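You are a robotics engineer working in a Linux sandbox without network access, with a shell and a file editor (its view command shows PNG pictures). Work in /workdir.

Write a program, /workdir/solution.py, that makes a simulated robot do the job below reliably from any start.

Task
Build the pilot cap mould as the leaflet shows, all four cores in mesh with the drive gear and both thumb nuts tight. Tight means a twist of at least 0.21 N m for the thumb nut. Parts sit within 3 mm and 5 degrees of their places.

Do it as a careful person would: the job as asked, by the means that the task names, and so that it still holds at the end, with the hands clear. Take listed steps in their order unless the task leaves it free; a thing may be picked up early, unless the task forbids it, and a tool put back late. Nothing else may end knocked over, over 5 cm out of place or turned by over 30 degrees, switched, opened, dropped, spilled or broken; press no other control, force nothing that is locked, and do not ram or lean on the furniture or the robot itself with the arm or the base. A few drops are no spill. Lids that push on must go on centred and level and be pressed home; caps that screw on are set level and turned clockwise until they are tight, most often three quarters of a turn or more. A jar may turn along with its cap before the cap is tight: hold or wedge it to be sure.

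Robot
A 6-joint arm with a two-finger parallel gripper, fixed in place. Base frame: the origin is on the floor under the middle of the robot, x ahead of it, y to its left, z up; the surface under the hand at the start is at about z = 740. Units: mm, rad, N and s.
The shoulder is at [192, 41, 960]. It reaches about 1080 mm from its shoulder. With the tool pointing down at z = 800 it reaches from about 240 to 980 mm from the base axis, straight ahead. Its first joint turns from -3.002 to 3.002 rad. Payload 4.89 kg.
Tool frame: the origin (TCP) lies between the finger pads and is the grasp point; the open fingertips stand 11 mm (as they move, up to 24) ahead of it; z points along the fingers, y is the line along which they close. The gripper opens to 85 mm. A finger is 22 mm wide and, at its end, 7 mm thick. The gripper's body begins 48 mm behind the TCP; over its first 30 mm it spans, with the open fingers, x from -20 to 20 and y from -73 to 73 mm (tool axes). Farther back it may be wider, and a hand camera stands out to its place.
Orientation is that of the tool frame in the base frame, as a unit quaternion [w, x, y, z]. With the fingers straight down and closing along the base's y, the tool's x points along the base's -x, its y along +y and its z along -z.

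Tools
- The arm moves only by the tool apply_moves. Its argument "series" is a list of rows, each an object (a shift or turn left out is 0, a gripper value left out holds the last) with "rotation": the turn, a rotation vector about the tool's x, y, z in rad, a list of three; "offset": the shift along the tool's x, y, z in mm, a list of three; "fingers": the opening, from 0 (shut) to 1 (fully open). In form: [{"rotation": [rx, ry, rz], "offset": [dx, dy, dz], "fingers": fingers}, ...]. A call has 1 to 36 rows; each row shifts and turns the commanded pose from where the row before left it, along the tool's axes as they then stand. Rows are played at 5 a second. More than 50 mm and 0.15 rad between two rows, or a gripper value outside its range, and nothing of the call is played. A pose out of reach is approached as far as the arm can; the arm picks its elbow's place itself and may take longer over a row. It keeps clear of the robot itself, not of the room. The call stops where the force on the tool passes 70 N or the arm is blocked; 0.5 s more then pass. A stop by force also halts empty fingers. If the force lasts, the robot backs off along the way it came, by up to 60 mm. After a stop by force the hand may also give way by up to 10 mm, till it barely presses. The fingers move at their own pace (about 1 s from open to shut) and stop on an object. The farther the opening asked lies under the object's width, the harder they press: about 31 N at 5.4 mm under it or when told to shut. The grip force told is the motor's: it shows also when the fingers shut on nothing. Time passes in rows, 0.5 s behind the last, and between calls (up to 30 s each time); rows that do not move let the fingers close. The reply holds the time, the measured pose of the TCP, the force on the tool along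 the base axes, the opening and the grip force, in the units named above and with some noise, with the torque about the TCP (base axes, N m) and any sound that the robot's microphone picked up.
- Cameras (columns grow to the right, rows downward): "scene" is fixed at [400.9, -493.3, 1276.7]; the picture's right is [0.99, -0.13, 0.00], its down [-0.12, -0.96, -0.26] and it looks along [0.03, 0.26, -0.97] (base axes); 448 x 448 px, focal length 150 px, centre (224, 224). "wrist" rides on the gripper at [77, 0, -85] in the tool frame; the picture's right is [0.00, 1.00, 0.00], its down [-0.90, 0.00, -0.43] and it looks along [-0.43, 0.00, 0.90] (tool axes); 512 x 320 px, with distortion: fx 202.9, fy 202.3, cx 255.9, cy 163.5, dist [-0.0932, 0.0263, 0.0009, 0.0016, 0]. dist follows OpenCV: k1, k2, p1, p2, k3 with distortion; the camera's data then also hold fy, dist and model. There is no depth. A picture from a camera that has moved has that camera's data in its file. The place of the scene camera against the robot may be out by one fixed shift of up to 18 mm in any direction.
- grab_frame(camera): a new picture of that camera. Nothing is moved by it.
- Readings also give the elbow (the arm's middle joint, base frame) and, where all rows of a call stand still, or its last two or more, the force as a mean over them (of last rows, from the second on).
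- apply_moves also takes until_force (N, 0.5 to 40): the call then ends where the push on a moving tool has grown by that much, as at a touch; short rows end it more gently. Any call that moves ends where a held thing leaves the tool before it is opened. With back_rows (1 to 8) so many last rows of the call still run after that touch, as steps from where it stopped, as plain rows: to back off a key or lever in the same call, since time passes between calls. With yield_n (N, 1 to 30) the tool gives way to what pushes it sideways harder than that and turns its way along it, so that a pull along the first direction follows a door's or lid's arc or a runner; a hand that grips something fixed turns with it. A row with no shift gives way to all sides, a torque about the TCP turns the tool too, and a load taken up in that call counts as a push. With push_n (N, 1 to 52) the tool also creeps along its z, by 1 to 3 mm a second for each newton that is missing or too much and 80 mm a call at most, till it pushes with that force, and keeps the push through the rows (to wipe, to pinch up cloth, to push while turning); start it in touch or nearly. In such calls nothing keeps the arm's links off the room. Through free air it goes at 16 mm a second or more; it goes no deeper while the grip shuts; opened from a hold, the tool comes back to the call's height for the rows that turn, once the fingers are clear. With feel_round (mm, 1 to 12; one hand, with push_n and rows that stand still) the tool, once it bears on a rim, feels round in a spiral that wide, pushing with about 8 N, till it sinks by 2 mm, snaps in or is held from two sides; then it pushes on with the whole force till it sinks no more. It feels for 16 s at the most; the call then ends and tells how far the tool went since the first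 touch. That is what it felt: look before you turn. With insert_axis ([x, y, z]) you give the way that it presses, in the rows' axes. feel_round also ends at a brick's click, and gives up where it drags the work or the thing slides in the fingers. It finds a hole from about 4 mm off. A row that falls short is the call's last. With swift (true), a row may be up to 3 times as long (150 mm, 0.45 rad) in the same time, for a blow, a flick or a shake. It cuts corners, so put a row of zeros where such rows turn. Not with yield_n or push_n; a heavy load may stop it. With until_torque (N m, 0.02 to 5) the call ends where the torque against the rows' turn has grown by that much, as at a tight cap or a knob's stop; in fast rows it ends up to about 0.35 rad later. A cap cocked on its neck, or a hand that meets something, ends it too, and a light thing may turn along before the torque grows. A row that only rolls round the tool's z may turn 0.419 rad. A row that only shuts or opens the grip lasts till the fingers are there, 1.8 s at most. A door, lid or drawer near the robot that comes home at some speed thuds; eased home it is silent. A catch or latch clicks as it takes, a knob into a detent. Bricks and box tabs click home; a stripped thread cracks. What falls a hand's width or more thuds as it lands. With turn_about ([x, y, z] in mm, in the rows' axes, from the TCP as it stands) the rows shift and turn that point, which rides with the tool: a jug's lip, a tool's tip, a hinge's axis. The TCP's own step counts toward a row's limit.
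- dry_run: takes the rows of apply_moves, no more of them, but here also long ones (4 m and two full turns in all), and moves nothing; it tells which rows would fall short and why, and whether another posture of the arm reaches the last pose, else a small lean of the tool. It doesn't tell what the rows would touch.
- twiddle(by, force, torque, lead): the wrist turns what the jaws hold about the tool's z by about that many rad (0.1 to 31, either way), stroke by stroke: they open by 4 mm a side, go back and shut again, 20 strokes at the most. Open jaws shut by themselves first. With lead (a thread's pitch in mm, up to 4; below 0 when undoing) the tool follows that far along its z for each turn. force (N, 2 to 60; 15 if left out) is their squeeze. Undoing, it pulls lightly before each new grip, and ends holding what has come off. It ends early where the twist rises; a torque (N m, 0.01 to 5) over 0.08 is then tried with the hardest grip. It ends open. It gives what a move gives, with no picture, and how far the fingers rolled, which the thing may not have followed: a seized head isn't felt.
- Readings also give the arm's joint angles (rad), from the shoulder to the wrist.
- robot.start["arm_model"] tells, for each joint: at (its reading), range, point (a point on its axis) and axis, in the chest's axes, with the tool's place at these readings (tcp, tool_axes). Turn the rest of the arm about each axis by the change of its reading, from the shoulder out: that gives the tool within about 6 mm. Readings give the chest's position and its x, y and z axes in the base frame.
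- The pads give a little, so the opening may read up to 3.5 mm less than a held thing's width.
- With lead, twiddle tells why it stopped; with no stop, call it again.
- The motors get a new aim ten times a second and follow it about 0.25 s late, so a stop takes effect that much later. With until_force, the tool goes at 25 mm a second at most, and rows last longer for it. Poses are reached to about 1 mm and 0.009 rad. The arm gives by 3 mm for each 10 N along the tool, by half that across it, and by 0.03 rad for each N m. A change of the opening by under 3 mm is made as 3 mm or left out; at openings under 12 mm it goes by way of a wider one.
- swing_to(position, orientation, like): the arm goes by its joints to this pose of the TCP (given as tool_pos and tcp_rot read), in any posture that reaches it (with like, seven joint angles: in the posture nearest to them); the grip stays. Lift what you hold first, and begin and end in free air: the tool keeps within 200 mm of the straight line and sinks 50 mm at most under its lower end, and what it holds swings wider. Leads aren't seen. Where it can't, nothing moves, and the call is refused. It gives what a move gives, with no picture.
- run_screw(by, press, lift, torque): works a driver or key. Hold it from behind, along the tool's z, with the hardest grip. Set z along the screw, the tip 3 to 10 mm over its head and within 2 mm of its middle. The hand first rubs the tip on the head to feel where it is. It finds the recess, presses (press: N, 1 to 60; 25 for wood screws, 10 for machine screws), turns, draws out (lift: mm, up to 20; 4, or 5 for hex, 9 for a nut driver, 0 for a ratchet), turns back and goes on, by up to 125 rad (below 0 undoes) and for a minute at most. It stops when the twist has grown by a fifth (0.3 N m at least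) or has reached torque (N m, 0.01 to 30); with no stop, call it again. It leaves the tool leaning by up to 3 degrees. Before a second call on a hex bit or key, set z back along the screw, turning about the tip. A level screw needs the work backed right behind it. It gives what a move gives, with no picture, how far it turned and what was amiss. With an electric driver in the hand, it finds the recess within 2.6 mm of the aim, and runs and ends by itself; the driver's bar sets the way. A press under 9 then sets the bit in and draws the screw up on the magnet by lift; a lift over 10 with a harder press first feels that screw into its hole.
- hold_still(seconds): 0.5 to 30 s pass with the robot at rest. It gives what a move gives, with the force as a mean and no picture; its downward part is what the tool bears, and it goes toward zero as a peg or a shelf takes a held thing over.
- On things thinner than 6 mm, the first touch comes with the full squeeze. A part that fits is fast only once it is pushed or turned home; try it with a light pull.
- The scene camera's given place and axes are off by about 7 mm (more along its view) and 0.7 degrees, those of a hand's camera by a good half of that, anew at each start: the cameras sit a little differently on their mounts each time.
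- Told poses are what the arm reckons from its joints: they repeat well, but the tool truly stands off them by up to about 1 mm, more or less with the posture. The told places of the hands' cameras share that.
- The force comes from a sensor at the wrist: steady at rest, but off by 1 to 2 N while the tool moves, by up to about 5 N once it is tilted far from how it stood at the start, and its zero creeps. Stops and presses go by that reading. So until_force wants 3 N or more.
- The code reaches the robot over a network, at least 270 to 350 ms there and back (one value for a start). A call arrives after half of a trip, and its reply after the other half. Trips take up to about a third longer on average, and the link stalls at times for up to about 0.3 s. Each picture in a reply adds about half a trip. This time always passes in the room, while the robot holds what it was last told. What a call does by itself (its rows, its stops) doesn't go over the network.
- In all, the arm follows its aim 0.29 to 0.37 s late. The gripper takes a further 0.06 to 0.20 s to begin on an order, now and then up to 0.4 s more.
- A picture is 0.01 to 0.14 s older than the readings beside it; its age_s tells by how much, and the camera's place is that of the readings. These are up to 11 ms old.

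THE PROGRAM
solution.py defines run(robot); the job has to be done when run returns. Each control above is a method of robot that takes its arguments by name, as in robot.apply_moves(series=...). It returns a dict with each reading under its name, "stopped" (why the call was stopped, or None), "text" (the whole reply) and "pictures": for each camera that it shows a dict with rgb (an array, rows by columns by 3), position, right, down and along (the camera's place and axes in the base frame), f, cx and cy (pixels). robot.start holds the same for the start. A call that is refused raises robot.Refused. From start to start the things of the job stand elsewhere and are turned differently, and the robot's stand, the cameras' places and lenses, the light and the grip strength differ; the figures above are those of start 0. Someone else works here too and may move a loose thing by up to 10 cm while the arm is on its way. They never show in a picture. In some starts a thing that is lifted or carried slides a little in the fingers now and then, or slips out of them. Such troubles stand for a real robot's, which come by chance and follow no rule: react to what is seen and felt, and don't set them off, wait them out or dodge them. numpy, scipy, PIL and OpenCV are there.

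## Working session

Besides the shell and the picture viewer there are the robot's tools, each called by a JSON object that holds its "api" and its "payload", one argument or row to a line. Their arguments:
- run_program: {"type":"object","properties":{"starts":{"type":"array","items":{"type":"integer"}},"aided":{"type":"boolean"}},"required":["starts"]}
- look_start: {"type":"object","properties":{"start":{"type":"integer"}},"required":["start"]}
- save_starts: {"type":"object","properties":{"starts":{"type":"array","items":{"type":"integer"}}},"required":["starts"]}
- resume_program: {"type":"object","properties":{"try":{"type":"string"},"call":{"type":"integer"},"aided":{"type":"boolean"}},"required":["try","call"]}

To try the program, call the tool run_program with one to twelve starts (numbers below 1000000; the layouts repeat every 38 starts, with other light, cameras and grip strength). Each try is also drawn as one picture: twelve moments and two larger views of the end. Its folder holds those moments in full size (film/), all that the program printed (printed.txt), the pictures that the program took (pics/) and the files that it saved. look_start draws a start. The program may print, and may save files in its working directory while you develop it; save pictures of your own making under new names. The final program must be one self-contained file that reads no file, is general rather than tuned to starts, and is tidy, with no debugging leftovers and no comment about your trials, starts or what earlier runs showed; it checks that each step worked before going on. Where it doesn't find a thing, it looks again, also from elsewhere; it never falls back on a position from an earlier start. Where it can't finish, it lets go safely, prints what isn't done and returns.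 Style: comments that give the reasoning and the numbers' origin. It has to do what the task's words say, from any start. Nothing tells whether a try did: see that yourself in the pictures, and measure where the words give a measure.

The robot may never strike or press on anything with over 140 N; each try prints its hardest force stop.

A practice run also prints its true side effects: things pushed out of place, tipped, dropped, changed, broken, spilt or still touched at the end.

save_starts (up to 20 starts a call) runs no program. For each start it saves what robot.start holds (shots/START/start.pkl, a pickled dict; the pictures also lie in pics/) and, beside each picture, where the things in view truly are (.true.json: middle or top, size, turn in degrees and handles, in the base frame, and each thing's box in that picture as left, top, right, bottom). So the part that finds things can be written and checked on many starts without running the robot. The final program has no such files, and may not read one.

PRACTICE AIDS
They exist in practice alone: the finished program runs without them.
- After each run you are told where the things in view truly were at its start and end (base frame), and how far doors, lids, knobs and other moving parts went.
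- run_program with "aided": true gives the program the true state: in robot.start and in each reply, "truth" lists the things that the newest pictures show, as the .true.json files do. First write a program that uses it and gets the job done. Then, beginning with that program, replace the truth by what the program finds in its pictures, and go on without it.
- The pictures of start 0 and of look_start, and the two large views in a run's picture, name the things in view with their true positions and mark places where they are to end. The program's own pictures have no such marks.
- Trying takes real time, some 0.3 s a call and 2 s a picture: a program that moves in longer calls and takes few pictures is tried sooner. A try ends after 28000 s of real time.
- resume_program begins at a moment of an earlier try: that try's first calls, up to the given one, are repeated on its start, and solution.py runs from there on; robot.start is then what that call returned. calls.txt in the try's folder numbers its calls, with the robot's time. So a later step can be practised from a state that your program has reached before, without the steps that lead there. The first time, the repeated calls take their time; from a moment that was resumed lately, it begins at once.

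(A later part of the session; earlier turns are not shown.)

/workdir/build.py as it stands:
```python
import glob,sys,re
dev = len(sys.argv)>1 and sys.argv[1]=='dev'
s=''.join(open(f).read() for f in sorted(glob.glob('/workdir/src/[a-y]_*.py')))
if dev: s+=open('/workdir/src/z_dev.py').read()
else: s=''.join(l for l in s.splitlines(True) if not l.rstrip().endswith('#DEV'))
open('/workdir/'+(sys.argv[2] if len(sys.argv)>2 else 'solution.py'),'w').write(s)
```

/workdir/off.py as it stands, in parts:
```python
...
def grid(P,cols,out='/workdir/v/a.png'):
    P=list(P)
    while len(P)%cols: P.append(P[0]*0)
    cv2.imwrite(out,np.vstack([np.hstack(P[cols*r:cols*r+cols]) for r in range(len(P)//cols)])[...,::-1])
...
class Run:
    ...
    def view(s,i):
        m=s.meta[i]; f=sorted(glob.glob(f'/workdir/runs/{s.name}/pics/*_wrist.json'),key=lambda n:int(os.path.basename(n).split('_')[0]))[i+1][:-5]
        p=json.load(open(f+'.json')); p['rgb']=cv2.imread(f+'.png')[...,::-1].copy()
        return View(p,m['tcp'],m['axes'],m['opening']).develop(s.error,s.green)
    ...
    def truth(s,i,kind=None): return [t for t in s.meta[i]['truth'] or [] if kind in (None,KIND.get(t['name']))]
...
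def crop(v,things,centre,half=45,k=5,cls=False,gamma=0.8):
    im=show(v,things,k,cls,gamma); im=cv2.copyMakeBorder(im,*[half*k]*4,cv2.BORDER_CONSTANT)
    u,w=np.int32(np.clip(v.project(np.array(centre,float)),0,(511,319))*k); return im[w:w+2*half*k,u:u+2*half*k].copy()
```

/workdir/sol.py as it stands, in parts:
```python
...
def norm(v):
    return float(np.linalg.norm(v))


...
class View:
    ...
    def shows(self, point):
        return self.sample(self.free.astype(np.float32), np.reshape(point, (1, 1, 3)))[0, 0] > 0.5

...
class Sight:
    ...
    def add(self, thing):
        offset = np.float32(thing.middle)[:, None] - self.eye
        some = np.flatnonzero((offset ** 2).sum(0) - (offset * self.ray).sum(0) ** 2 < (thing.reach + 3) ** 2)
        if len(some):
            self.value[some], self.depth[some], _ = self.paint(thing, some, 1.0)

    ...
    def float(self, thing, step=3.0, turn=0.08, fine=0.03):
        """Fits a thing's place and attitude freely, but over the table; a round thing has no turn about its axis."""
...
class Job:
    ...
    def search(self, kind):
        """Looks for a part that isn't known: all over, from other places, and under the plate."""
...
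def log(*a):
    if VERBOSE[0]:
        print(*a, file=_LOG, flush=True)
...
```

```bash
cd /workdir; cp -r src src_019; python3 brief.py 019_start{62,64,74,38,40,41,51,56,61,65,44,50} | sed 's/019_start//; s/P[a-z][a-z]~*✓ //g' | cut -c1-300; for s in runs/019_start*; do echo -n "$(basename $s | cut -c10-) g$(grep -m1 -o "w 2[0-9]\.[0-9] [0-9][0-9]\.[0-9]" $s/log.txt | cut -d' ' -f3) "; grep "nut touches\|twiddle\|  firm" $s/log.txt | awk '/touches/{printf "| "} /twiddle/{printf "%d%s ", $2, ($3=="None"?"":"!")} /firm/{printf "f%.2f%s ", $2, ($3=="None"?"":"!")}'; echo; done | sed 's/16 16 /+ /g' | paste - -; grep -h NOTE runs/019_*/log.txt | sort | uniq -c | sort -rn | cut -c1-200 | head
```

```text
62 Psp/11 put Ppl/11✓ cpu 95
64 Psp i cpu 98
74 Psp i Ppl/11✓ cpu 78
38 Pge Ppi DROPPED:pillar Ppl DROPPED:plate cpu 138
40 Pbu i Pbu DROPPED:bush CH Pbu/123 DROPPED:bush CH Pbu/123 put Pbu/37 put Pco~ k~ k~ k✓ Ppl/11✓ Pnu DROPPED:nut CH i CH Pnu/123 put Pnu/46 put cpu 114
41 Pco DROPPED:core Pco~ put Pco/57 DROPPED:core Pco/52 put Ppi DROPPED:pillar Psp i Ppl/20✓ cpu 156
51 Pbu i Pco~ k~ k~ k k✓ Psp/11 put cpu 108
56 Pco DROPPED:core Ppl/37 DROPPED:plate Ppl/37 DROPPED:plate Ppl/37~~✓ cpu 137
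61 Pco DROPPED:core Ppl/11✓ Pnu/20 put Pnu/37 DROPPED:nut Pnu DROPPED:nut cpu 124
65 Pco/57 put Ppl/11✓ Pnu/11 i cpu 104
44 Pbu DROPPED:bush Pbu MISS i Pbu~ k~ k~ k✓ Pbu/29 put Pco/11 put Ppl/20~✓ Pnu DROPPED:nut i CH Pnu/123 put Pnu/46 put cpu 153
50 cpu 80
38 g33.9 | + 5! f0.00! | + 5! f0.00! 	40 g33.5 | + 6! f0.00! | + 6! f0.00! 
41 g34.0 | + 5! f0.00! | + 5! f0.00! 	44 g36.5 | + 6! f0.00! | + 5! f0.00! 
50 g22.2 | + 6! f0.30 | + 5! f0.30 	51 g30.6 | + 5! f0.00! | + 5! f0.00! 
56 g29.8 | + 6! f0.00! | + 8! f0.00! 	61 g34.0 | + 6! f0.00! | + 6! f0.00! 
62 g33.7 | + 6! f0.02! | + 6! f0.00! 	64 g21.1 | + 7! f0.30 | + 11 0! f0.30 
65 g43.2 | + 6! f0.00! | + 5! f0.00! 	74 g25.3 | + 5! f0.30 | + 6! f0.00! 
      4    NOTE ['heard: thud']
```

View /workdir/runs/019_start65/film.png

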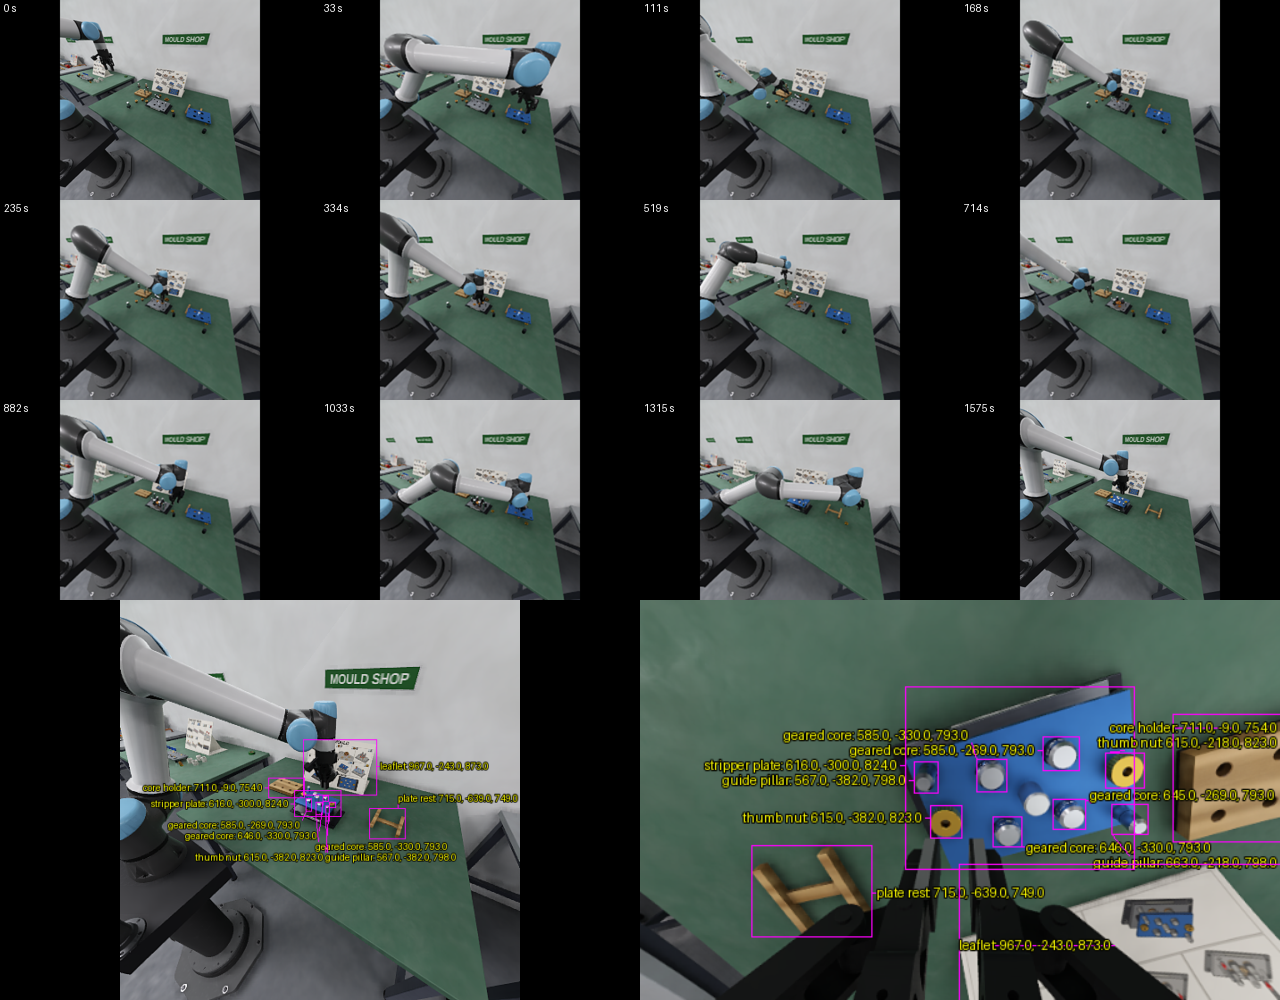

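```bash
cd /workdir; python3 - <<'E'
from off import *
P={0:[],90:[],180:[]}
for run in sorted(os.path.dirname(f)[5:] for f in glob.glob('runs/015_*/meta.pkl')):
    R=Run(run); got=set()
    for i,m in enumerate(R.meta):
        for t in R.truth(i,'spacer'):
            c=np.array(t['centre']); k=int(round(t['tilt']/90)*90)
            if m['held'] is None and norm(m['tcp']-c)<135 and c[2]<765 and (k,) not in got and len(P[k])<5:
                v=R.view(i)
                if v.shows(c) and norm(v.eye-c)<215: P[k].append(crop(v,[],c,34,5,gamma=0.5)); got.add((k,))
print({k:len(v) for k,v in P.items()})
grid(sum(((v+[P[0][0]*0]*5)[:5] for v in P.values()),[]),5)
E
```

```text
{0: 5, 90: 3, 180: 4}
```

View /workdir/v/a.png

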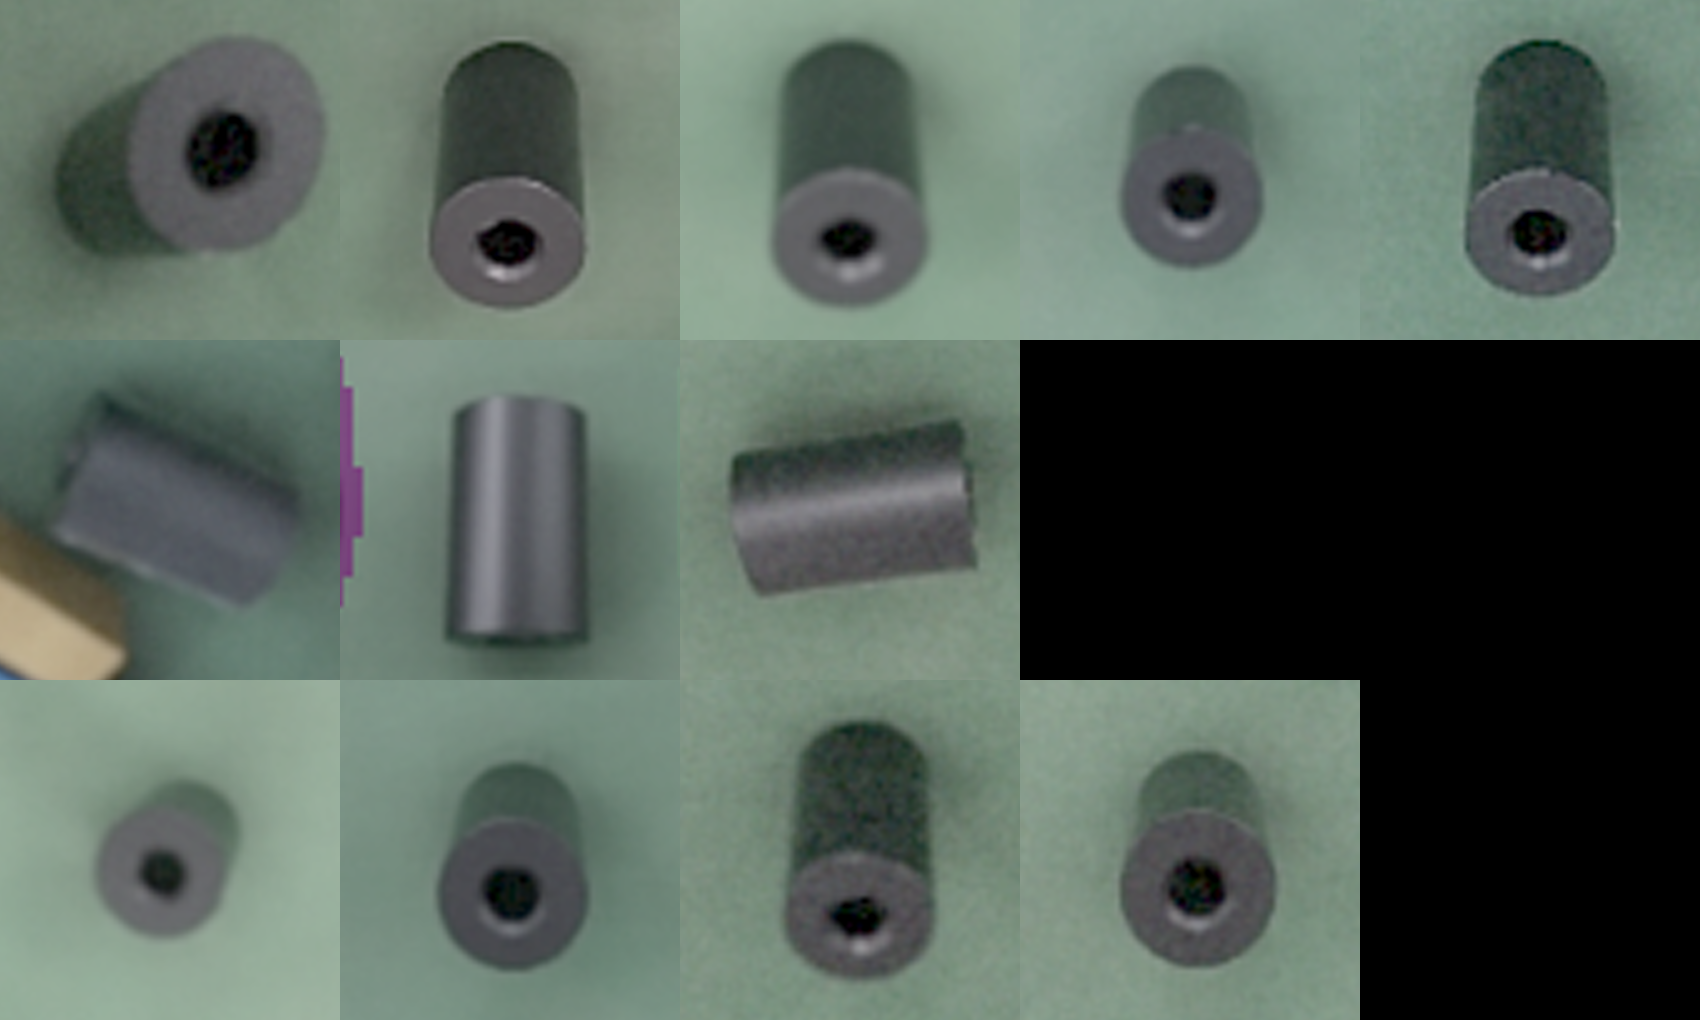

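```bash
cd /workdir; grep -n -B14 -A3 "   missed" runs/019_start44/log.txt | grep -v "   route\|plain\|explain" | cut -c1-170; echo; n=$(grep -n "^put down core" runs/019_start41/log.txt | head -1 | cut -d: -f1); sed -n "$((n-26)),$((n))p" runs/019_start41/log.txt | grep -v "   route" | cut -c1-150
```

```text
198-   refit pillar [755.1 -17.6 796. ] tilt 0.0 by [0.8 0.4 0. ] sup 0.72 area 3863 ERR [0.1 1.4 0. ] t0
199-   free bush 2.9 [-1.  -0.1  2.6] 0.029 False
200-   refit bush [825.7  37.  754. ] tilt 0.0 by [1.1 0.7 0. ] sup 0.87 area 2492 ERR [0.7 1.  0. ] t0
201-   free bush 3.0 [-0.5 -0.7  2.2] 0.026 False
202-   refit bush [848.8  92.6 754. ] tilt 0.0 by [0.5 0.9 0. ] sup 0.85 area 2346 ERR [0.8 1.6 0. ] t0
203-   reconsider bush 0.0 [826.  37. 754.] [('bush', 0.0, 0.82), ('bush', 1.37, 0.54)] 
204-pick bush cost 0 w 30 52 swing 0.0 tilt 0 ERR [0.7 1.  0. ] t0
206-   at 162.9 [825.4, 37.2, 913.0] 0.1 F [0.1, -0.3, 0.1] Tz 0.02 w 51.8 0.1 
207-   at 167.3 [825.3, 37.1, 830.0] 0.1 F [0.8, -0.9, 0.8] Tz 0.03 w 51.8 0.0 
208-   pic 34 call 76 
209-   last look [ 0.6 -0.1  0. ] 0.86 0.87 1282 ERR [1.2 0.9 0. ] t0
210-   at 171.0 [825.7, 36.9, 784.6] 0.1 F [-0.1, -0.8, 0.4] Tz 0.03 w 51.8 0.1 
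211-   at 173.3 [825.7, 36.9, 784.6] 0.1 F [-0.07, -0.73, 0.4] Tz 0.04 w 0.0 30.1 
212:   missed
213-   at 175.7 [825.7, 36.9, 784.6] 0.1 F [-0.06, -0.7, 0.48] Tz 0.03 w 52.6 0.1 
214-   at 178.4 [825.8, 36.6, 913.4] 0.1 F [0.5, -0.2, -0.2] Tz 0.01 w 52.6 0.1 
215-inspect bush [826.  37. 754.]

   lowered core (0, 0) 8.4 [-0.5  0.4]
   at 614.8 [595.4, -379.9, 842.2] -50.1 F [0.4, 0.4, -3.3] Tz 0.0 w 23.6 34.1 
   at 616.3 [595.4, -379.9, 842.5] -43.8 F [0.4, -1.4, -3.3] Tz -0.02 w 23.6 33.8 
   at 618.2 [595.2, -380.0, 839.6] -43.7 F [0.2, -0.3, -3.3] Tz 0.01 w 23.6 33.6 stopped in row 5: the force on the tool changed by as much as was ask
   lowered core (0, 0) 8.2 [-0.3  0.4]
   at 619.6 [595.3, -379.6, 842.6] -43.8 F [1.0, -1.7, -4.5] Tz 0.0 w 23.6 33.9 
   at 621.1 [595.3, -379.4, 843.0] -37.3 F [1.8, -1.3, -2.2] Tz -0.03 w 23.6 33.7 
   at 623.0 [595.3, -379.8, 839.8] -37.3 F [0.4, -0.6, -2.6] Tz -0.01 w 23.6 34.2 stopped in row 5: the force on the tool changed by as much as was as
   lowered core (0, 0) 8.4 [-0.5  0.4]
   at 624.4 [595.3, -379.7, 842.6] -37.3 F [0.2, -0.9, -3.9] Tz 0.01 w 23.6 33.5 
   at 625.9 [595.6, -379.6, 842.7] -31.0 F [0.1, 0.6, -3.2] Tz -0.02 w 23.6 33.4 
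   at 627.6 [595.1, -379.9, 839.8] -31.0 F [0.1, -0.5, -2.7] Tz 0.02 w 23.6 33.9 stopped in row 5: the force on the tool changed by as much as was ask
   lowered core (0, 0) 8.4 [-0.4  0.2]
   at 629.1 [595.1, -379.4, 842.5] -31.0 F [1.0, -0.2, -3.6] Tz 0.01 w 23.6 33.1 
   at 630.6 [595.4, -379.3, 842.9] -24.4 F [1.8, -1.7, -2.8] Tz -0.02 w 23.6 34.2 
   at 632.4 [595.5, -379.8, 839.6] -24.4 F [-0.1, -0.1, -2.8] Tz 0.0 w 23.6 34.0 stopped in row 5: the force on the tool changed by as much as was ask
   lowered core (0, 0) 8.2 [-0.4  0.6]
   at 633.8 [595.5, -379.8, 842.7] -24.4 F [-0.2, -0.1, -3.3] Tz 0.0 w 23.6 33.5 
   at 635.2 [595.7, -379.7, 842.9] -18.3 F [0.9, 0.7, -3.4] Tz -0.04 w 23.6 33.2 
   at 637.2 [595.2, -380.4, 839.8] -17.8 F [0.3, 0.1, -3.5] Tz -0.01 w 23.6 34.2 stopped in row 5: the force on the tool changed by as much as was ask
   lowered core (0, 0) 8.4 [-0.5  0.2]
   at 640.2 [595.4, -380.3, 839.8] -17.8 F [-0.72, 1.06, 11.06] Tz -0.01 w 23.6 33.7 
   pushed 8.4 [-0.8  0.4] [  2.1   0.2 -13.2]
   at 642.5 [595.4, -379.5, 943.0] -17.8 F [-1.1, 0.4, -3.2] Tz 0.0 w 23.6 33.5 
   at 645.4 [342.6, -356.0, 946.9] -70.0 F [0.1, 0.5, -2.9] Tz 0.0 w 23.6 34.0 
put down core [ 342. -356.  818.] 0.0
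```

```bash
cd /workdir; python3 - <<'E'
import glob,re,collections
C=collections.Counter()
for f in sorted(glob.glob('runs/01[4569]_*/log.txt')):
    seq=[]
    for l in open(f):
        if l.startswith('   lowered core'): seq.append(float(re.search(r'\) (-?[\d.]+)',l).group(1)))
        elif l.startswith('   pushed') and seq: seq.append('p'+l.split()[1])
        elif l.startswith(('seated','put down','DROPPED')):
            if seq and any(isinstance(x,float) and 2<x<17 for x in seq): print(f[5:-8].replace('_start','/'),*seq,l.split()[0][:3],end=' | ')
            elif seq: C[l.split()[0]]+=1
            seq=[]
print(C)
E
n=$(grep -n "^put down core" runs/019_start41/log.txt | head -1 | cut -d: -f1); sed -n "$((n-50)),$((n-26))p" runs/019_start41/log.txt | grep "pick\|pic\|lowered\|seated" | cut -c1-150; grep -n "seated\|DROPPED" runs/019_start41/log.txt | head -12 | cut -c1-120
```

```text
014/14 11.8 0.1 sea | 014/14 11.9 0.1 sea | 014/17 11.9 0.3 sea | 014/17 12.1 0.1 sea | 014/17 12.1 0.1 sea | 014/17 11.7 0.0 sea | 014/19 12.0 12.1 0.2 sea | 014/19 11.9 -0.1 sea | 014/21 12.2 0.3 sea | 014/21 11.7 11.7 -0.0 sea | 014/29 22.2 p12.0 12.0 0.3 sea | 014/31 2.2 p2.1 put | 014/31 21.5 p12.0 12.2 0.3 sea | 014/9 20.8 p11.8 11.7 -0.1 sea | 015/10 11.9 -0.1 sea | 015/10 11.9 0.2 sea | 015/11 21.5 p11.5 11.7 0.4 sea | 015/15 22.0 p12.2 12.1 0.1 sea | 015/15 12.3 0.1 sea | 015/16 12.1 0.1 sea | 015/18 21.6 p11.6 11.7 0.2 sea | 015/20 12.0 0.2 sea | 015/20 12.1 0.0 sea | 015/4 11.8 0.2 sea | 015/4 11.9 -0.1 sea | 015/4 12.2 -0.2 sea | 015/5 11.7 -0.0 sea | 015/5 21.0 p11.8 11.7 0.0 sea | 015/6 11.9 0.2 sea | 015/6 12.1 0.3 sea | 015/7 21.7 p11.7 11.8 -0.0 sea | 015/7 12.1 12.2 0.4 sea | 015/7 12.1 0.1 sea | 015/8 11.9 0.1 sea | 016/22 12.0 0.2 sea | 016/22 20.9 p11.7 11.7 -0.1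 sea | 016/22 12.1 0.0 sea | 016/22 11.9 -0.2 sea | 016/24 11.9 12.1 0.2 sea | 016/25 20.7 p11.8 11.6 11.7 -0.0 sea | 016/25 21.3 p11.6 11.6 0.2 sea | 016/26 11.5 0.0 sea | 016/28 21.7 p12.0 12.1 0.3 sea | 016/30 11.8 -0.0 sea | 016/30 22.0 p12.2 12.0 0.1 sea | 016/32 11.7 11.9 -0.2 sea | 016/32 11.7 0.2 sea | 016/33 11.8 0.1 sea | 016/34 11.5 0.2 sea | 016/35 11.9 0.3 sea | 016/35 21.0 p11.8 11.8 12.0 0.1 sea | 016/36 21.7 p12.1 11.8 11.8 0.0 sea | 019/38 22.2 p12.6 12.5 0.7 sea | 019/38 21.1 p11.7 11.8 -0.2 sea | 019/40 11.6 -0.1 sea | 019/40 13.1 1.3 sea | 019/41 21.2 p11.9 12.0 0.2 sea | 019/41 8.4 8.2 8.4 8.4 8.2 8.4 p8.4 put | 019/41 21.7 p11.8 11.2 0.1 sea | 019/41 12.1 0.1 sea | 019/41 11.8 0.2 sea | 019/44 21.5 p11.6 11.5 0.2 sea | 019/44 12.2 0.4 sea | 019/50 11.9 0.3 sea | 019/50 11.9 -0.0 sea | 019/51 21.5 p11.8 11.8 -0.1 sea | 019/51 24.2 p24.1 24.0 p23.9 21.8 p11.7 11.2 0.1 sea | 019/51 24.0 p14.9 14.9 2.9 p2.8 sea | 019/61 11.8 -0.1 sea | 019/62 23.2 p11.5 11.7 -0.1 sea | 019/62 20.8 p11.8 11.8 -0.1 sea | 019/62 11.9 0.1 sea | 019/64 11.8 -0.1 sea | 019/65 21.9 p12.1 12.1 12.2 0.1 sea | 019/65 21.1 p11.6 11.8 -0.1 sea | 019/74 12.0 0.2 sea | 019/74 12.2 12.1 0.3 sea | Counter({'seated': 103, 'put': 1})
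   pic 66 call 234 
pick core cost 0 w 24.4 46.4 swing 0.0 tilt 0 ERR [0.3 0.5 0. ] t0
   pic 67 call 237 
   pic 68 call 240 held ERR [ 0.4 -0.   0. ] t0
   pic 69 call 244 held ERR [ 0.5 -0.   8. ] t0
   lowered core (0, 0) 8.4 [-0.5  0.4]
167:seated bush True -0.5 [0.8, -0.6, 1.1] ERR [-0.7  0.3  0. ] t0
220:seated bush True -0.2 [-0.1, -0.2, 0.4] ERR [-0.7  0.2  0. ] t0
265:seated bush True -0.3 [-0.3, -0.1, -0.5] ERR [0.2 0.3 0. ] t0
304:seated bush True -0.1 [-0.5, 0.0, -0.1] ERR [-0.8  0.2  0. ] t0
346:seated gear True -0.1 [-0.3, 0.1, 0.5] ERR [-0.8  0.3  0. ] t0
400:seated core True -0.1 [-0.2, 0.8, 0.4] ERR [-0.7 -0.7  0. ] t0
429:DROPPED core [ 773. -332.  908.] stopped in row 5: the held thing left the tool; the commanded pose is now the measu
571:seated core True -0.2 [-0.1, 1.0, -0.3] ERR [-0.7  0.2  0. ] t0
622:seated core True -0.0 [-0.3, 0.9, 0.9] ERR [-0.8  0.3  0. ] t0
654:DROPPED core [ 694. -278.  890.] stopped in row 3: the held thing left the tool; the commanded pose is now the measu
771:seated core True -0.0 [-0.3, 1.0, -0.1] ERR [0.2 0.2 0. ] t0
797:DROPPED pillar [623. -97. 840.] stopped in row 5: the held thing left the tool; the commanded pose is now the measur
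```

```bash
cd /workdir; ls; wc -l src/*; cat build.py
```

```text
brief.py
build.py
cam.py
ed.py
ins.py
lib0.py
lib1.py
mont.py
mosaic.py
off.py
pics
runs
shots
sol.py
solution.py
src
src_014
src_016
src_019
st.py
start0
surv.sh
surv2.sh
t1.py
t10.py
t11.py
t12.py
t13.py
t14.py
t2.py
t3.py
t4.py
t5.py
t6.py
t7.py
t8.py
t9.py
t_cal.py
t_cls.py
t_geo.py
tc.py
tr1.py
tr2.py
tr3.py
truth.py
v
    63 src/a_base.py
   233 src/b_models.py
   335 src/c_sight.py
   355 src/d_scene.py
   423 src/e_arm.py
   470 src/f_job.py
    56 src/z_dev.py
  1935 total
import glob,sys,re
dev = len(sys.argv)>1 and sys.argv[1]=='dev'
s=''.join(open(f).read() for f in sorted(glob.glob('/workdir/src/[a-y]_*.py')))
if dev: s+=open('/workdir/src/z_dev.py').read()
else: s=''.join(l for l in s.splitlines(True) if not l.rstrip().endswith('#DEV'))
open('/workdir/'+(sys.argv[2] if len(sys.argv)>2 else 'solution.py'),'w').write(s)
```

```bash
cd /workdir; cat src/a_base.py src/b_models.py
```

```text
"""Builds the pilot cap mould: bushes, drive gear, cores, pillars, spacers, plate, thumb nuts.

Everything on the table is modelled by a few cylinders and blocks.  The models are fitted to the
hand camera's pictures, and the same models tell which grasps and ways are clear.
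Units are mm, rad, N and s, in the base frame unless said otherwise.
"""
from dataclasses import dataclass, field, replace
from functools import lru_cache

import cv2
import numpy as np
from scipy.optimize import least_squares, minimize
from scipy.spatial.transform import Rotation

TABLE = 740.0                   # height of the table top, as the task gives it
UP = np.array([0.0, 0.0, 1.0])


# ---------------------------------------------------------------- small geometry

def rot(vector):
    return cv2.Rodrigues(np.asarray(vector, float))[0]


def rotvec(matrix):
    return Rotation.from_matrix(matrix).as_rotvec()


def norm(v):
    return float(np.linalg.norm(v))


def unit(v):
    return v / norm(v)


def wrap(angle):
    return (angle + np.pi) % (2 * np.pi) - np.pi


def heading(angle):
    return np.array([np.cos(angle), np.sin(angle), 0.0])


def at_height(point, z):
    return np.array([point[0], point[1], z])


def apart(a, b):
    """Distance as seen from above."""
    return float(np.hypot(a[0] - b[0], a[1] - b[1]))


def ramp(value, low, high):
    return np.clip((value - low) / (high - low), 0, 1)


def turn_onto(a, b):
    """The shortest rotation that takes unit vector a to unit vector b."""
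    axis = np.cross(a, b)
    if norm(axis) < 1e-9:
        return np.eye(3) if a @ b > 0 else rot(np.pi * unit(np.cross(a, [0.6, 0.8, 0.01])))
    return rot(unit(axis) * np.arctan2(norm(axis), a @ b))


# ---------------------------------------------------------------- models of the things

# How well each material agrees with the five colour classes of a pixel:
#                  green warm  blue  dark  light
MATERIALS = {
    'table':      (1.0,  0.0,  0.0,  0.2,  0.0),
    'beyond':     (0.8,  0.3,  0.5,  1.0,  1.0),    # floor and furniture past the table's edge
    'bronze':     (0.1,  0.9,  0.0,  0.9,  0.15),    # a flank mirrors the table and looks dark olive
    'golden':     (0.0,  1.0,  0.0,  0.1,  0.15),    # a bronze or brass end face
    'wood':       (0.0,  1.0,  0.0,  0.5,  0.1),
    'shade':      (1.0,  0.0,  0.0,  0.9,  0.0),    # the table close to a large thing
    'black':      (0.2,  0.1,  0.1,  1.0,  0.5),
    'matt':       (0.1,  0.0,  0.1,  1.0,  0.9),    # a black end face catches the light
    'teeth':      (0.3,  0.2,  0.1,  1.0,  0.6),
    'hole':       (0.1,  0.3,  0.1,  1.0,  0.2),
    'chrome':     (0.95, 0.95, 0.95, 0.9,  1.0),    # a flank mirrors whatever is round it
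    'steel':      (0.4,  0.3,  0.3,  0.7,  1.0),    # the same flank when the part lies
    'bright':     (0.1,  0.0,  0.0,  0.2,  1.0),    # a chrome end face mirrors the ceiling
    'grey':       (0.0,  0.0,  0.0,  0.4,  1.0),
    'flank':      (0.8,  0.3,  0.3,  1.0,  1.0),    # the mould's sides
    'blue':       (0.0,  0.0,  1.0,  0.3,  0.0),
    'gap':        (1.0,  1.0,  0.2,  1.0,  1.0),    # what shows through a hole in the plate
    'paper':      (0.1,  1.0,  1.0,  0.8,  1.0),
}
# What a surface looks like when its part lies on its side: end faces then mirror the table.
SIDEWAYS = {'chrome': 'steel', 'bright': 'steel', 'golden': 'bronze', 'matt': 'black', 'black': 'matt'}
MATERIAL = {name: i for i, name in enumerate(MATERIALS)}
AGREEMENT = np.array(list(MATERIALS.values()), np.float32)


@dataclass
class Rod:
    """A cylinder along a thing's z axis.  With low == high it is a mark on a face."""
    low: float
    high: float
    radius: float
    material: str
    x: float = 0.0
    y: float = 0.0

    def bounds(self):
        return (np.array([self.x - self.radius, self.y - self.radius, self.low]),
                np.array([self.x + self.radius, self.y + self.radius, self.high]))

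    def distance(self, points):
        side = np.hypot(points[..., 0] - self.x, points[..., 1] - self.y) - self.radius
        end = np.maximum(self.low - points[..., 2], points[..., 2] - self.high)
        return np.hypot(np.maximum(side, 0), np.maximum(end, 0)) + np.minimum(np.maximum(side, end), 0)

    def hit(self, eye, ray):
        """For each ray: how far inside the outline it passes, and at what depth it enters."""
        x, y, dx, dy = eye[0] - self.x, eye[1] - self.y, ray[0], ray[1]
        dz = np.where(np.abs(ray[2]) < 1e-4, np.float32(1e-4), ray[2])
        a, b = (self.low - eye[2]) / dz, (self.high - eye[2]) / dz
        first, last = np.minimum(a, b), np.maximum(a, b)
        flat = dx * dx + dy * dy + 1e-8
        nearest = -(x * dx + y * dy) / flat
        t = np.clip(nearest, first, last)
        off = np.sqrt((x + t * dx) ** 2 + (y + t * dy) ** 2) + 1e-4
        slant = (t - nearest) * flat / (off * dz)       # an end face is seen foreshortened
        half_chord = np.sqrt(np.maximum((self.radius ** 2 - off * off) / flat + (t - nearest) ** 2, 0))
        depth = np.clip(nearest - half_chord, first, last)
        return (self.radius - off) / np.sqrt(1 + slant * slant), depth


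@dataclass
class Block:
    """A box in a thing's axes.  With a ridge it narrows upward to that x, like a tent."""
    low: tuple
    high: tuple
    material: str
    ridge: float = None

    def bounds(self):
        return np.array(self.low, float), np.array(self.high, float)

    def __post_init__(self):
        low, high = self.bounds()
        self.normals, self.offsets = np.vstack([np.eye(3), -np.eye(3)]), np.r_[high, -low]
        if self.ridge is not None:
            for face, foot in ((0, at_height(high, low[2])), (3, low)):
                self.normals[face] = unit(self.normals[face] * (high - low)[2] + UP * abs(foot[0] - self.ridge))
                self.offsets[face] = self.normals[face] @ foot

    def distance(self, points):
        out = points @ self.normals.T - self.offsets
        return np.sqrt((np.maximum(out, 0) ** 2).sum(-1)) + np.minimum(out.max(-1), 0)

    def hit(self, eye, ray):
        normals = self.normals.astype(np.float32)
        along = normals @ ray
        along[np.abs(along) < 1e-5] = 1e-5
        t = (self.offsets.astype(np.float32)[:, None] - normals @ eye) / along
        enter, leave = np.where(along < 0, t, -1e6).max(0), np.where(along > 0, t, 1e6).min(0)
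        return (leave - enter) / 2.5, enter             # the chord grows about that fast at an edge


def slab(half_x, half_y, low, high, material, x=0.0, y=0.0):
    return Block((x - half_x, y - half_y, low), (x + half_x, y + half_y, high), material)


def marks(z, material, places):
    return [Rod(z + 0.1, z + 0.1, radius, material, x, y) for x, y, radius in places]


def face(z, radius, material, bore=None, down=False):
    """An end face or shoulder, a hair outside its cylinder."""
    out = -0.1 if down else 0.1
    return [Rod(z + k * out, z + k * out, r, m) for k, r, m in ((1, radius, material), (2, bore, 'hole')) if r]


# Sizes are measured on close pictures of the parts.  A thing's origin is the middle of its foot.
# The cores stand 42.5 mm from the middle: module 2.5 and 20 + 14 teeth.
CORE_SEATS = [(30.05, 30.05), (30.05, -30.05), (-30.05, 30.05), (-30.05, -30.05)]
PILLAR_SEATS = [(48.0, 82.0), (-48.0, -82.0)]
STUDS = [(0.0, 82.0), (0.0, -82.0)]
MOULD_HOLES = [(x, y, 11.3) for x, y in CORE_SEATS] + [(x, y, 8.3) for x, y in PILLAR_SEATS]
PLATE_HOLES = ([(x, y, 14.0) for x, y in CORE_SEATS] + [(x, y, 8.6) for x, y in PILLAR_SEATS]
               + [(x, y, 4.8) for x, y in STUDS])
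GROOVES = (65.5, 81.0)          # a pillar's two upper oil grooves; the third is at its middle
HOLDER_HOLES = [(x, y, 8.0) for x in (-32.0, 32.0) for y in (-60.0, 0.0, 60.0)]
SHAPES = {
    'bush': [Rod(0, 20, 11, 'bronze'), Rod(20, 28, 15, 'bronze'), *face(28, 15, 'golden', 7),
             *face(20, 15, 'golden', down=True), *face(0, 11, 'golden', 7, down=True)],
    'gear': [Rod(0, 12, 26, 'bronze'), *face(12, 22, 'golden'), Rod(12, 26, 12, 'bronze'),
             *face(26, 12, 'golden', 5), *face(0, 22, 'golden', 5, down=True)],
    'core': [Rod(0, 24, 6.5, 'chrome'), Rod(24, 36, 18, 'teeth'), Rod(36, 76, 12.2, 'chrome'),
             Rod(76, 80, 10, 'chrome'), *face(80, 10.5, 'bright'), *face(0, 6, 'bright', down=True)],
    'pillar': [Rod(0, 97, 8, 'chrome'), Rod(97, 100, 6.8, 'bright'), *face(100, 6.5, 'bright')],
    'spacer': [Rod(0, 38, 12, 'black'), *face(38, 12, 'matt', 4.5)],
    'nut': [Rod(0, 6, 8, 'bronze'), Rod(6, 16, 14, 'bronze'), *face(16, 14, 'golden', 3.6),
            *face(6, 14, 'golden', down=True), *face(0, 8, 'golden', 4, down=True)],
    'plate': [slab(64, 98, 0, 9, 'blue'), *marks(9, 'gap', PLATE_HOLES), Rod(9, 37, 11, 'chrome'),
              *face(37, 11, 'bright')],
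    'mould': [slab(70, 130, 0, 8, 'flank'), slab(70, 105, 8, 27.9, 'flank'), slab(70, 105, 27.9, 28, 'grey'),
              *marks(28, 'hole', MOULD_HOLES), Rod(28, 37, 10, 'chrome'), Rod(37, 61, 5, 'chrome'),
              *[Rod(28, 84, 4, 'chrome', x, y) for x, y in STUDS]],
    'holder': [slab(60, 95, 0, 4, 'hole'), slab(60, 95, 4, 28, 'wood')],
    'rest': [slab(9, 66, 0, 18, 'wood'), slab(70, 9, 0, 18, 'wood', y=-57), slab(70, 9, 0, 18, 'wood', y=57)],
    'leaflet': [Block((-97, -211, 0), (102, 211, 267), 'paper', ridge=50)],
}


@lru_cache(None)
def extent(kind):
    """Middle and radius of a ball round a kind of thing, in its own axes."""
    corners = np.array([solid.bounds() for solid in SHAPES[kind]])
    low, high = corners[:, 0].min(0), corners[:, 1].max(0)
    if all(isinstance(solid, Rod) for solid in SHAPES[kind]):
        return (low + high) / 2, float(np.hypot(high[0], (high - low)[2] / 2))
    return (low + high) / 2, norm(high - low) / 2


@dataclass(eq=False)
class Thing:
    kind: str
    foot: np.ndarray
    axes: np.ndarray = field(default_factory=lambda: np.eye(3))
    fixed: bool = False         # built in, or part of the furniture

    @property
    def axis(self):
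        return self.axes[:, 2]

    @property
    def tilt(self):
        return float(np.arctan2(np.hypot(*self.axis[:2]), self.axis[2]))

    @property
    def middle(self):
        return self.point(extent(self.kind)[0])

    @property
    def reach(self):
        return extent(self.kind)[1]

    def point(self, local):
        return self.foot + np.asarray(local, float) @ self.axes.T

    def moved(self, shift=(0, 0, 0), turn=(0, 0, 0)):
        """A copy, turned about its middle and shifted."""
        spin, middle = rot(turn), self.middle
        return replace(self, foot=middle + shift + spin @ (self.foot - middle), axes=spin @ self.axes)

    def tilted(self, tilt):
        """A copy with its axis that far from upright, toward the same side."""
        side = heading(np.arctan2(self.axis[1], self.axis[0]))
        return self.moved(turn=(tilt - self.tilt) * np.cross(UP, side))

    def distance(self, points):
        local = (points - self.foot) @ self.axes
        return np.min([s.distance(local) for s in SHAPES[self.kind] if s.low != s.high], axis=0)

    def spine(self, count=5):
        return self.foot + np.linspace(0.1, 0.9, count)[:, None] * self.axis * 2 * extent(self.kind)[0][2]

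    def span(self):
        """Heights of the lowest and the highest point."""
        up, ends = self.axes[2], []
        for solid in SHAPES[self.kind]:
            low, high = solid.bounds()
            half = (high - low) / 2
            if isinstance(solid, Rod):
                size = solid.radius * np.hypot(up[0], up[1]) + half[2] * abs(up[2])
            else:
                size = half @ np.abs(up)
            ends += [up @ (low + half) - size, up @ (low + half) + size]
        return self.foot[2] + min(ends), self.foot[2] + max(ends)

    def resting(self, z=TABLE):
        """A copy whose lowest point is at that height."""
        return replace(self, foot=self.foot + UP * (z - self.span()[0]))


# The gripper, in tool axes.  Its fingers swing on links 57.5 mm long, so the tips move forward as
# they shut: 11 mm ahead of the TCP when open, 24 mm when shut, as the task says.
def tips_ahead(opening):
    return 11 + np.sqrt(57.5 ** 2 - (37 - (85.4 - opening) / 2) ** 2) - 44.2


def gripper_blocks(opening):
    """Fingers and palm.  A finger thickens away from its tip, as measured on its pictures."""
    tip, inner = tips_ahead(opening), opening / 2
    blocks = [slab(20, 42, -80, -48, 'black')]
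    for back, front, half_x, near, far in ((20, 0, 11, inner, inner + 9),
                                           (37, 20, 12, inner, inner + 15),
                                           (45, 37, 20, inner, inner + 26),
                                           (tip + 80, 45, 20, min(inner, 30), max(inner + 32, 62))):
        for side in (1, -1):
            blocks.append(slab(half_x, (far - near) / 2, tip - back, tip - front, 'black', y=side * (near + far) / 2))
    return blocks
```

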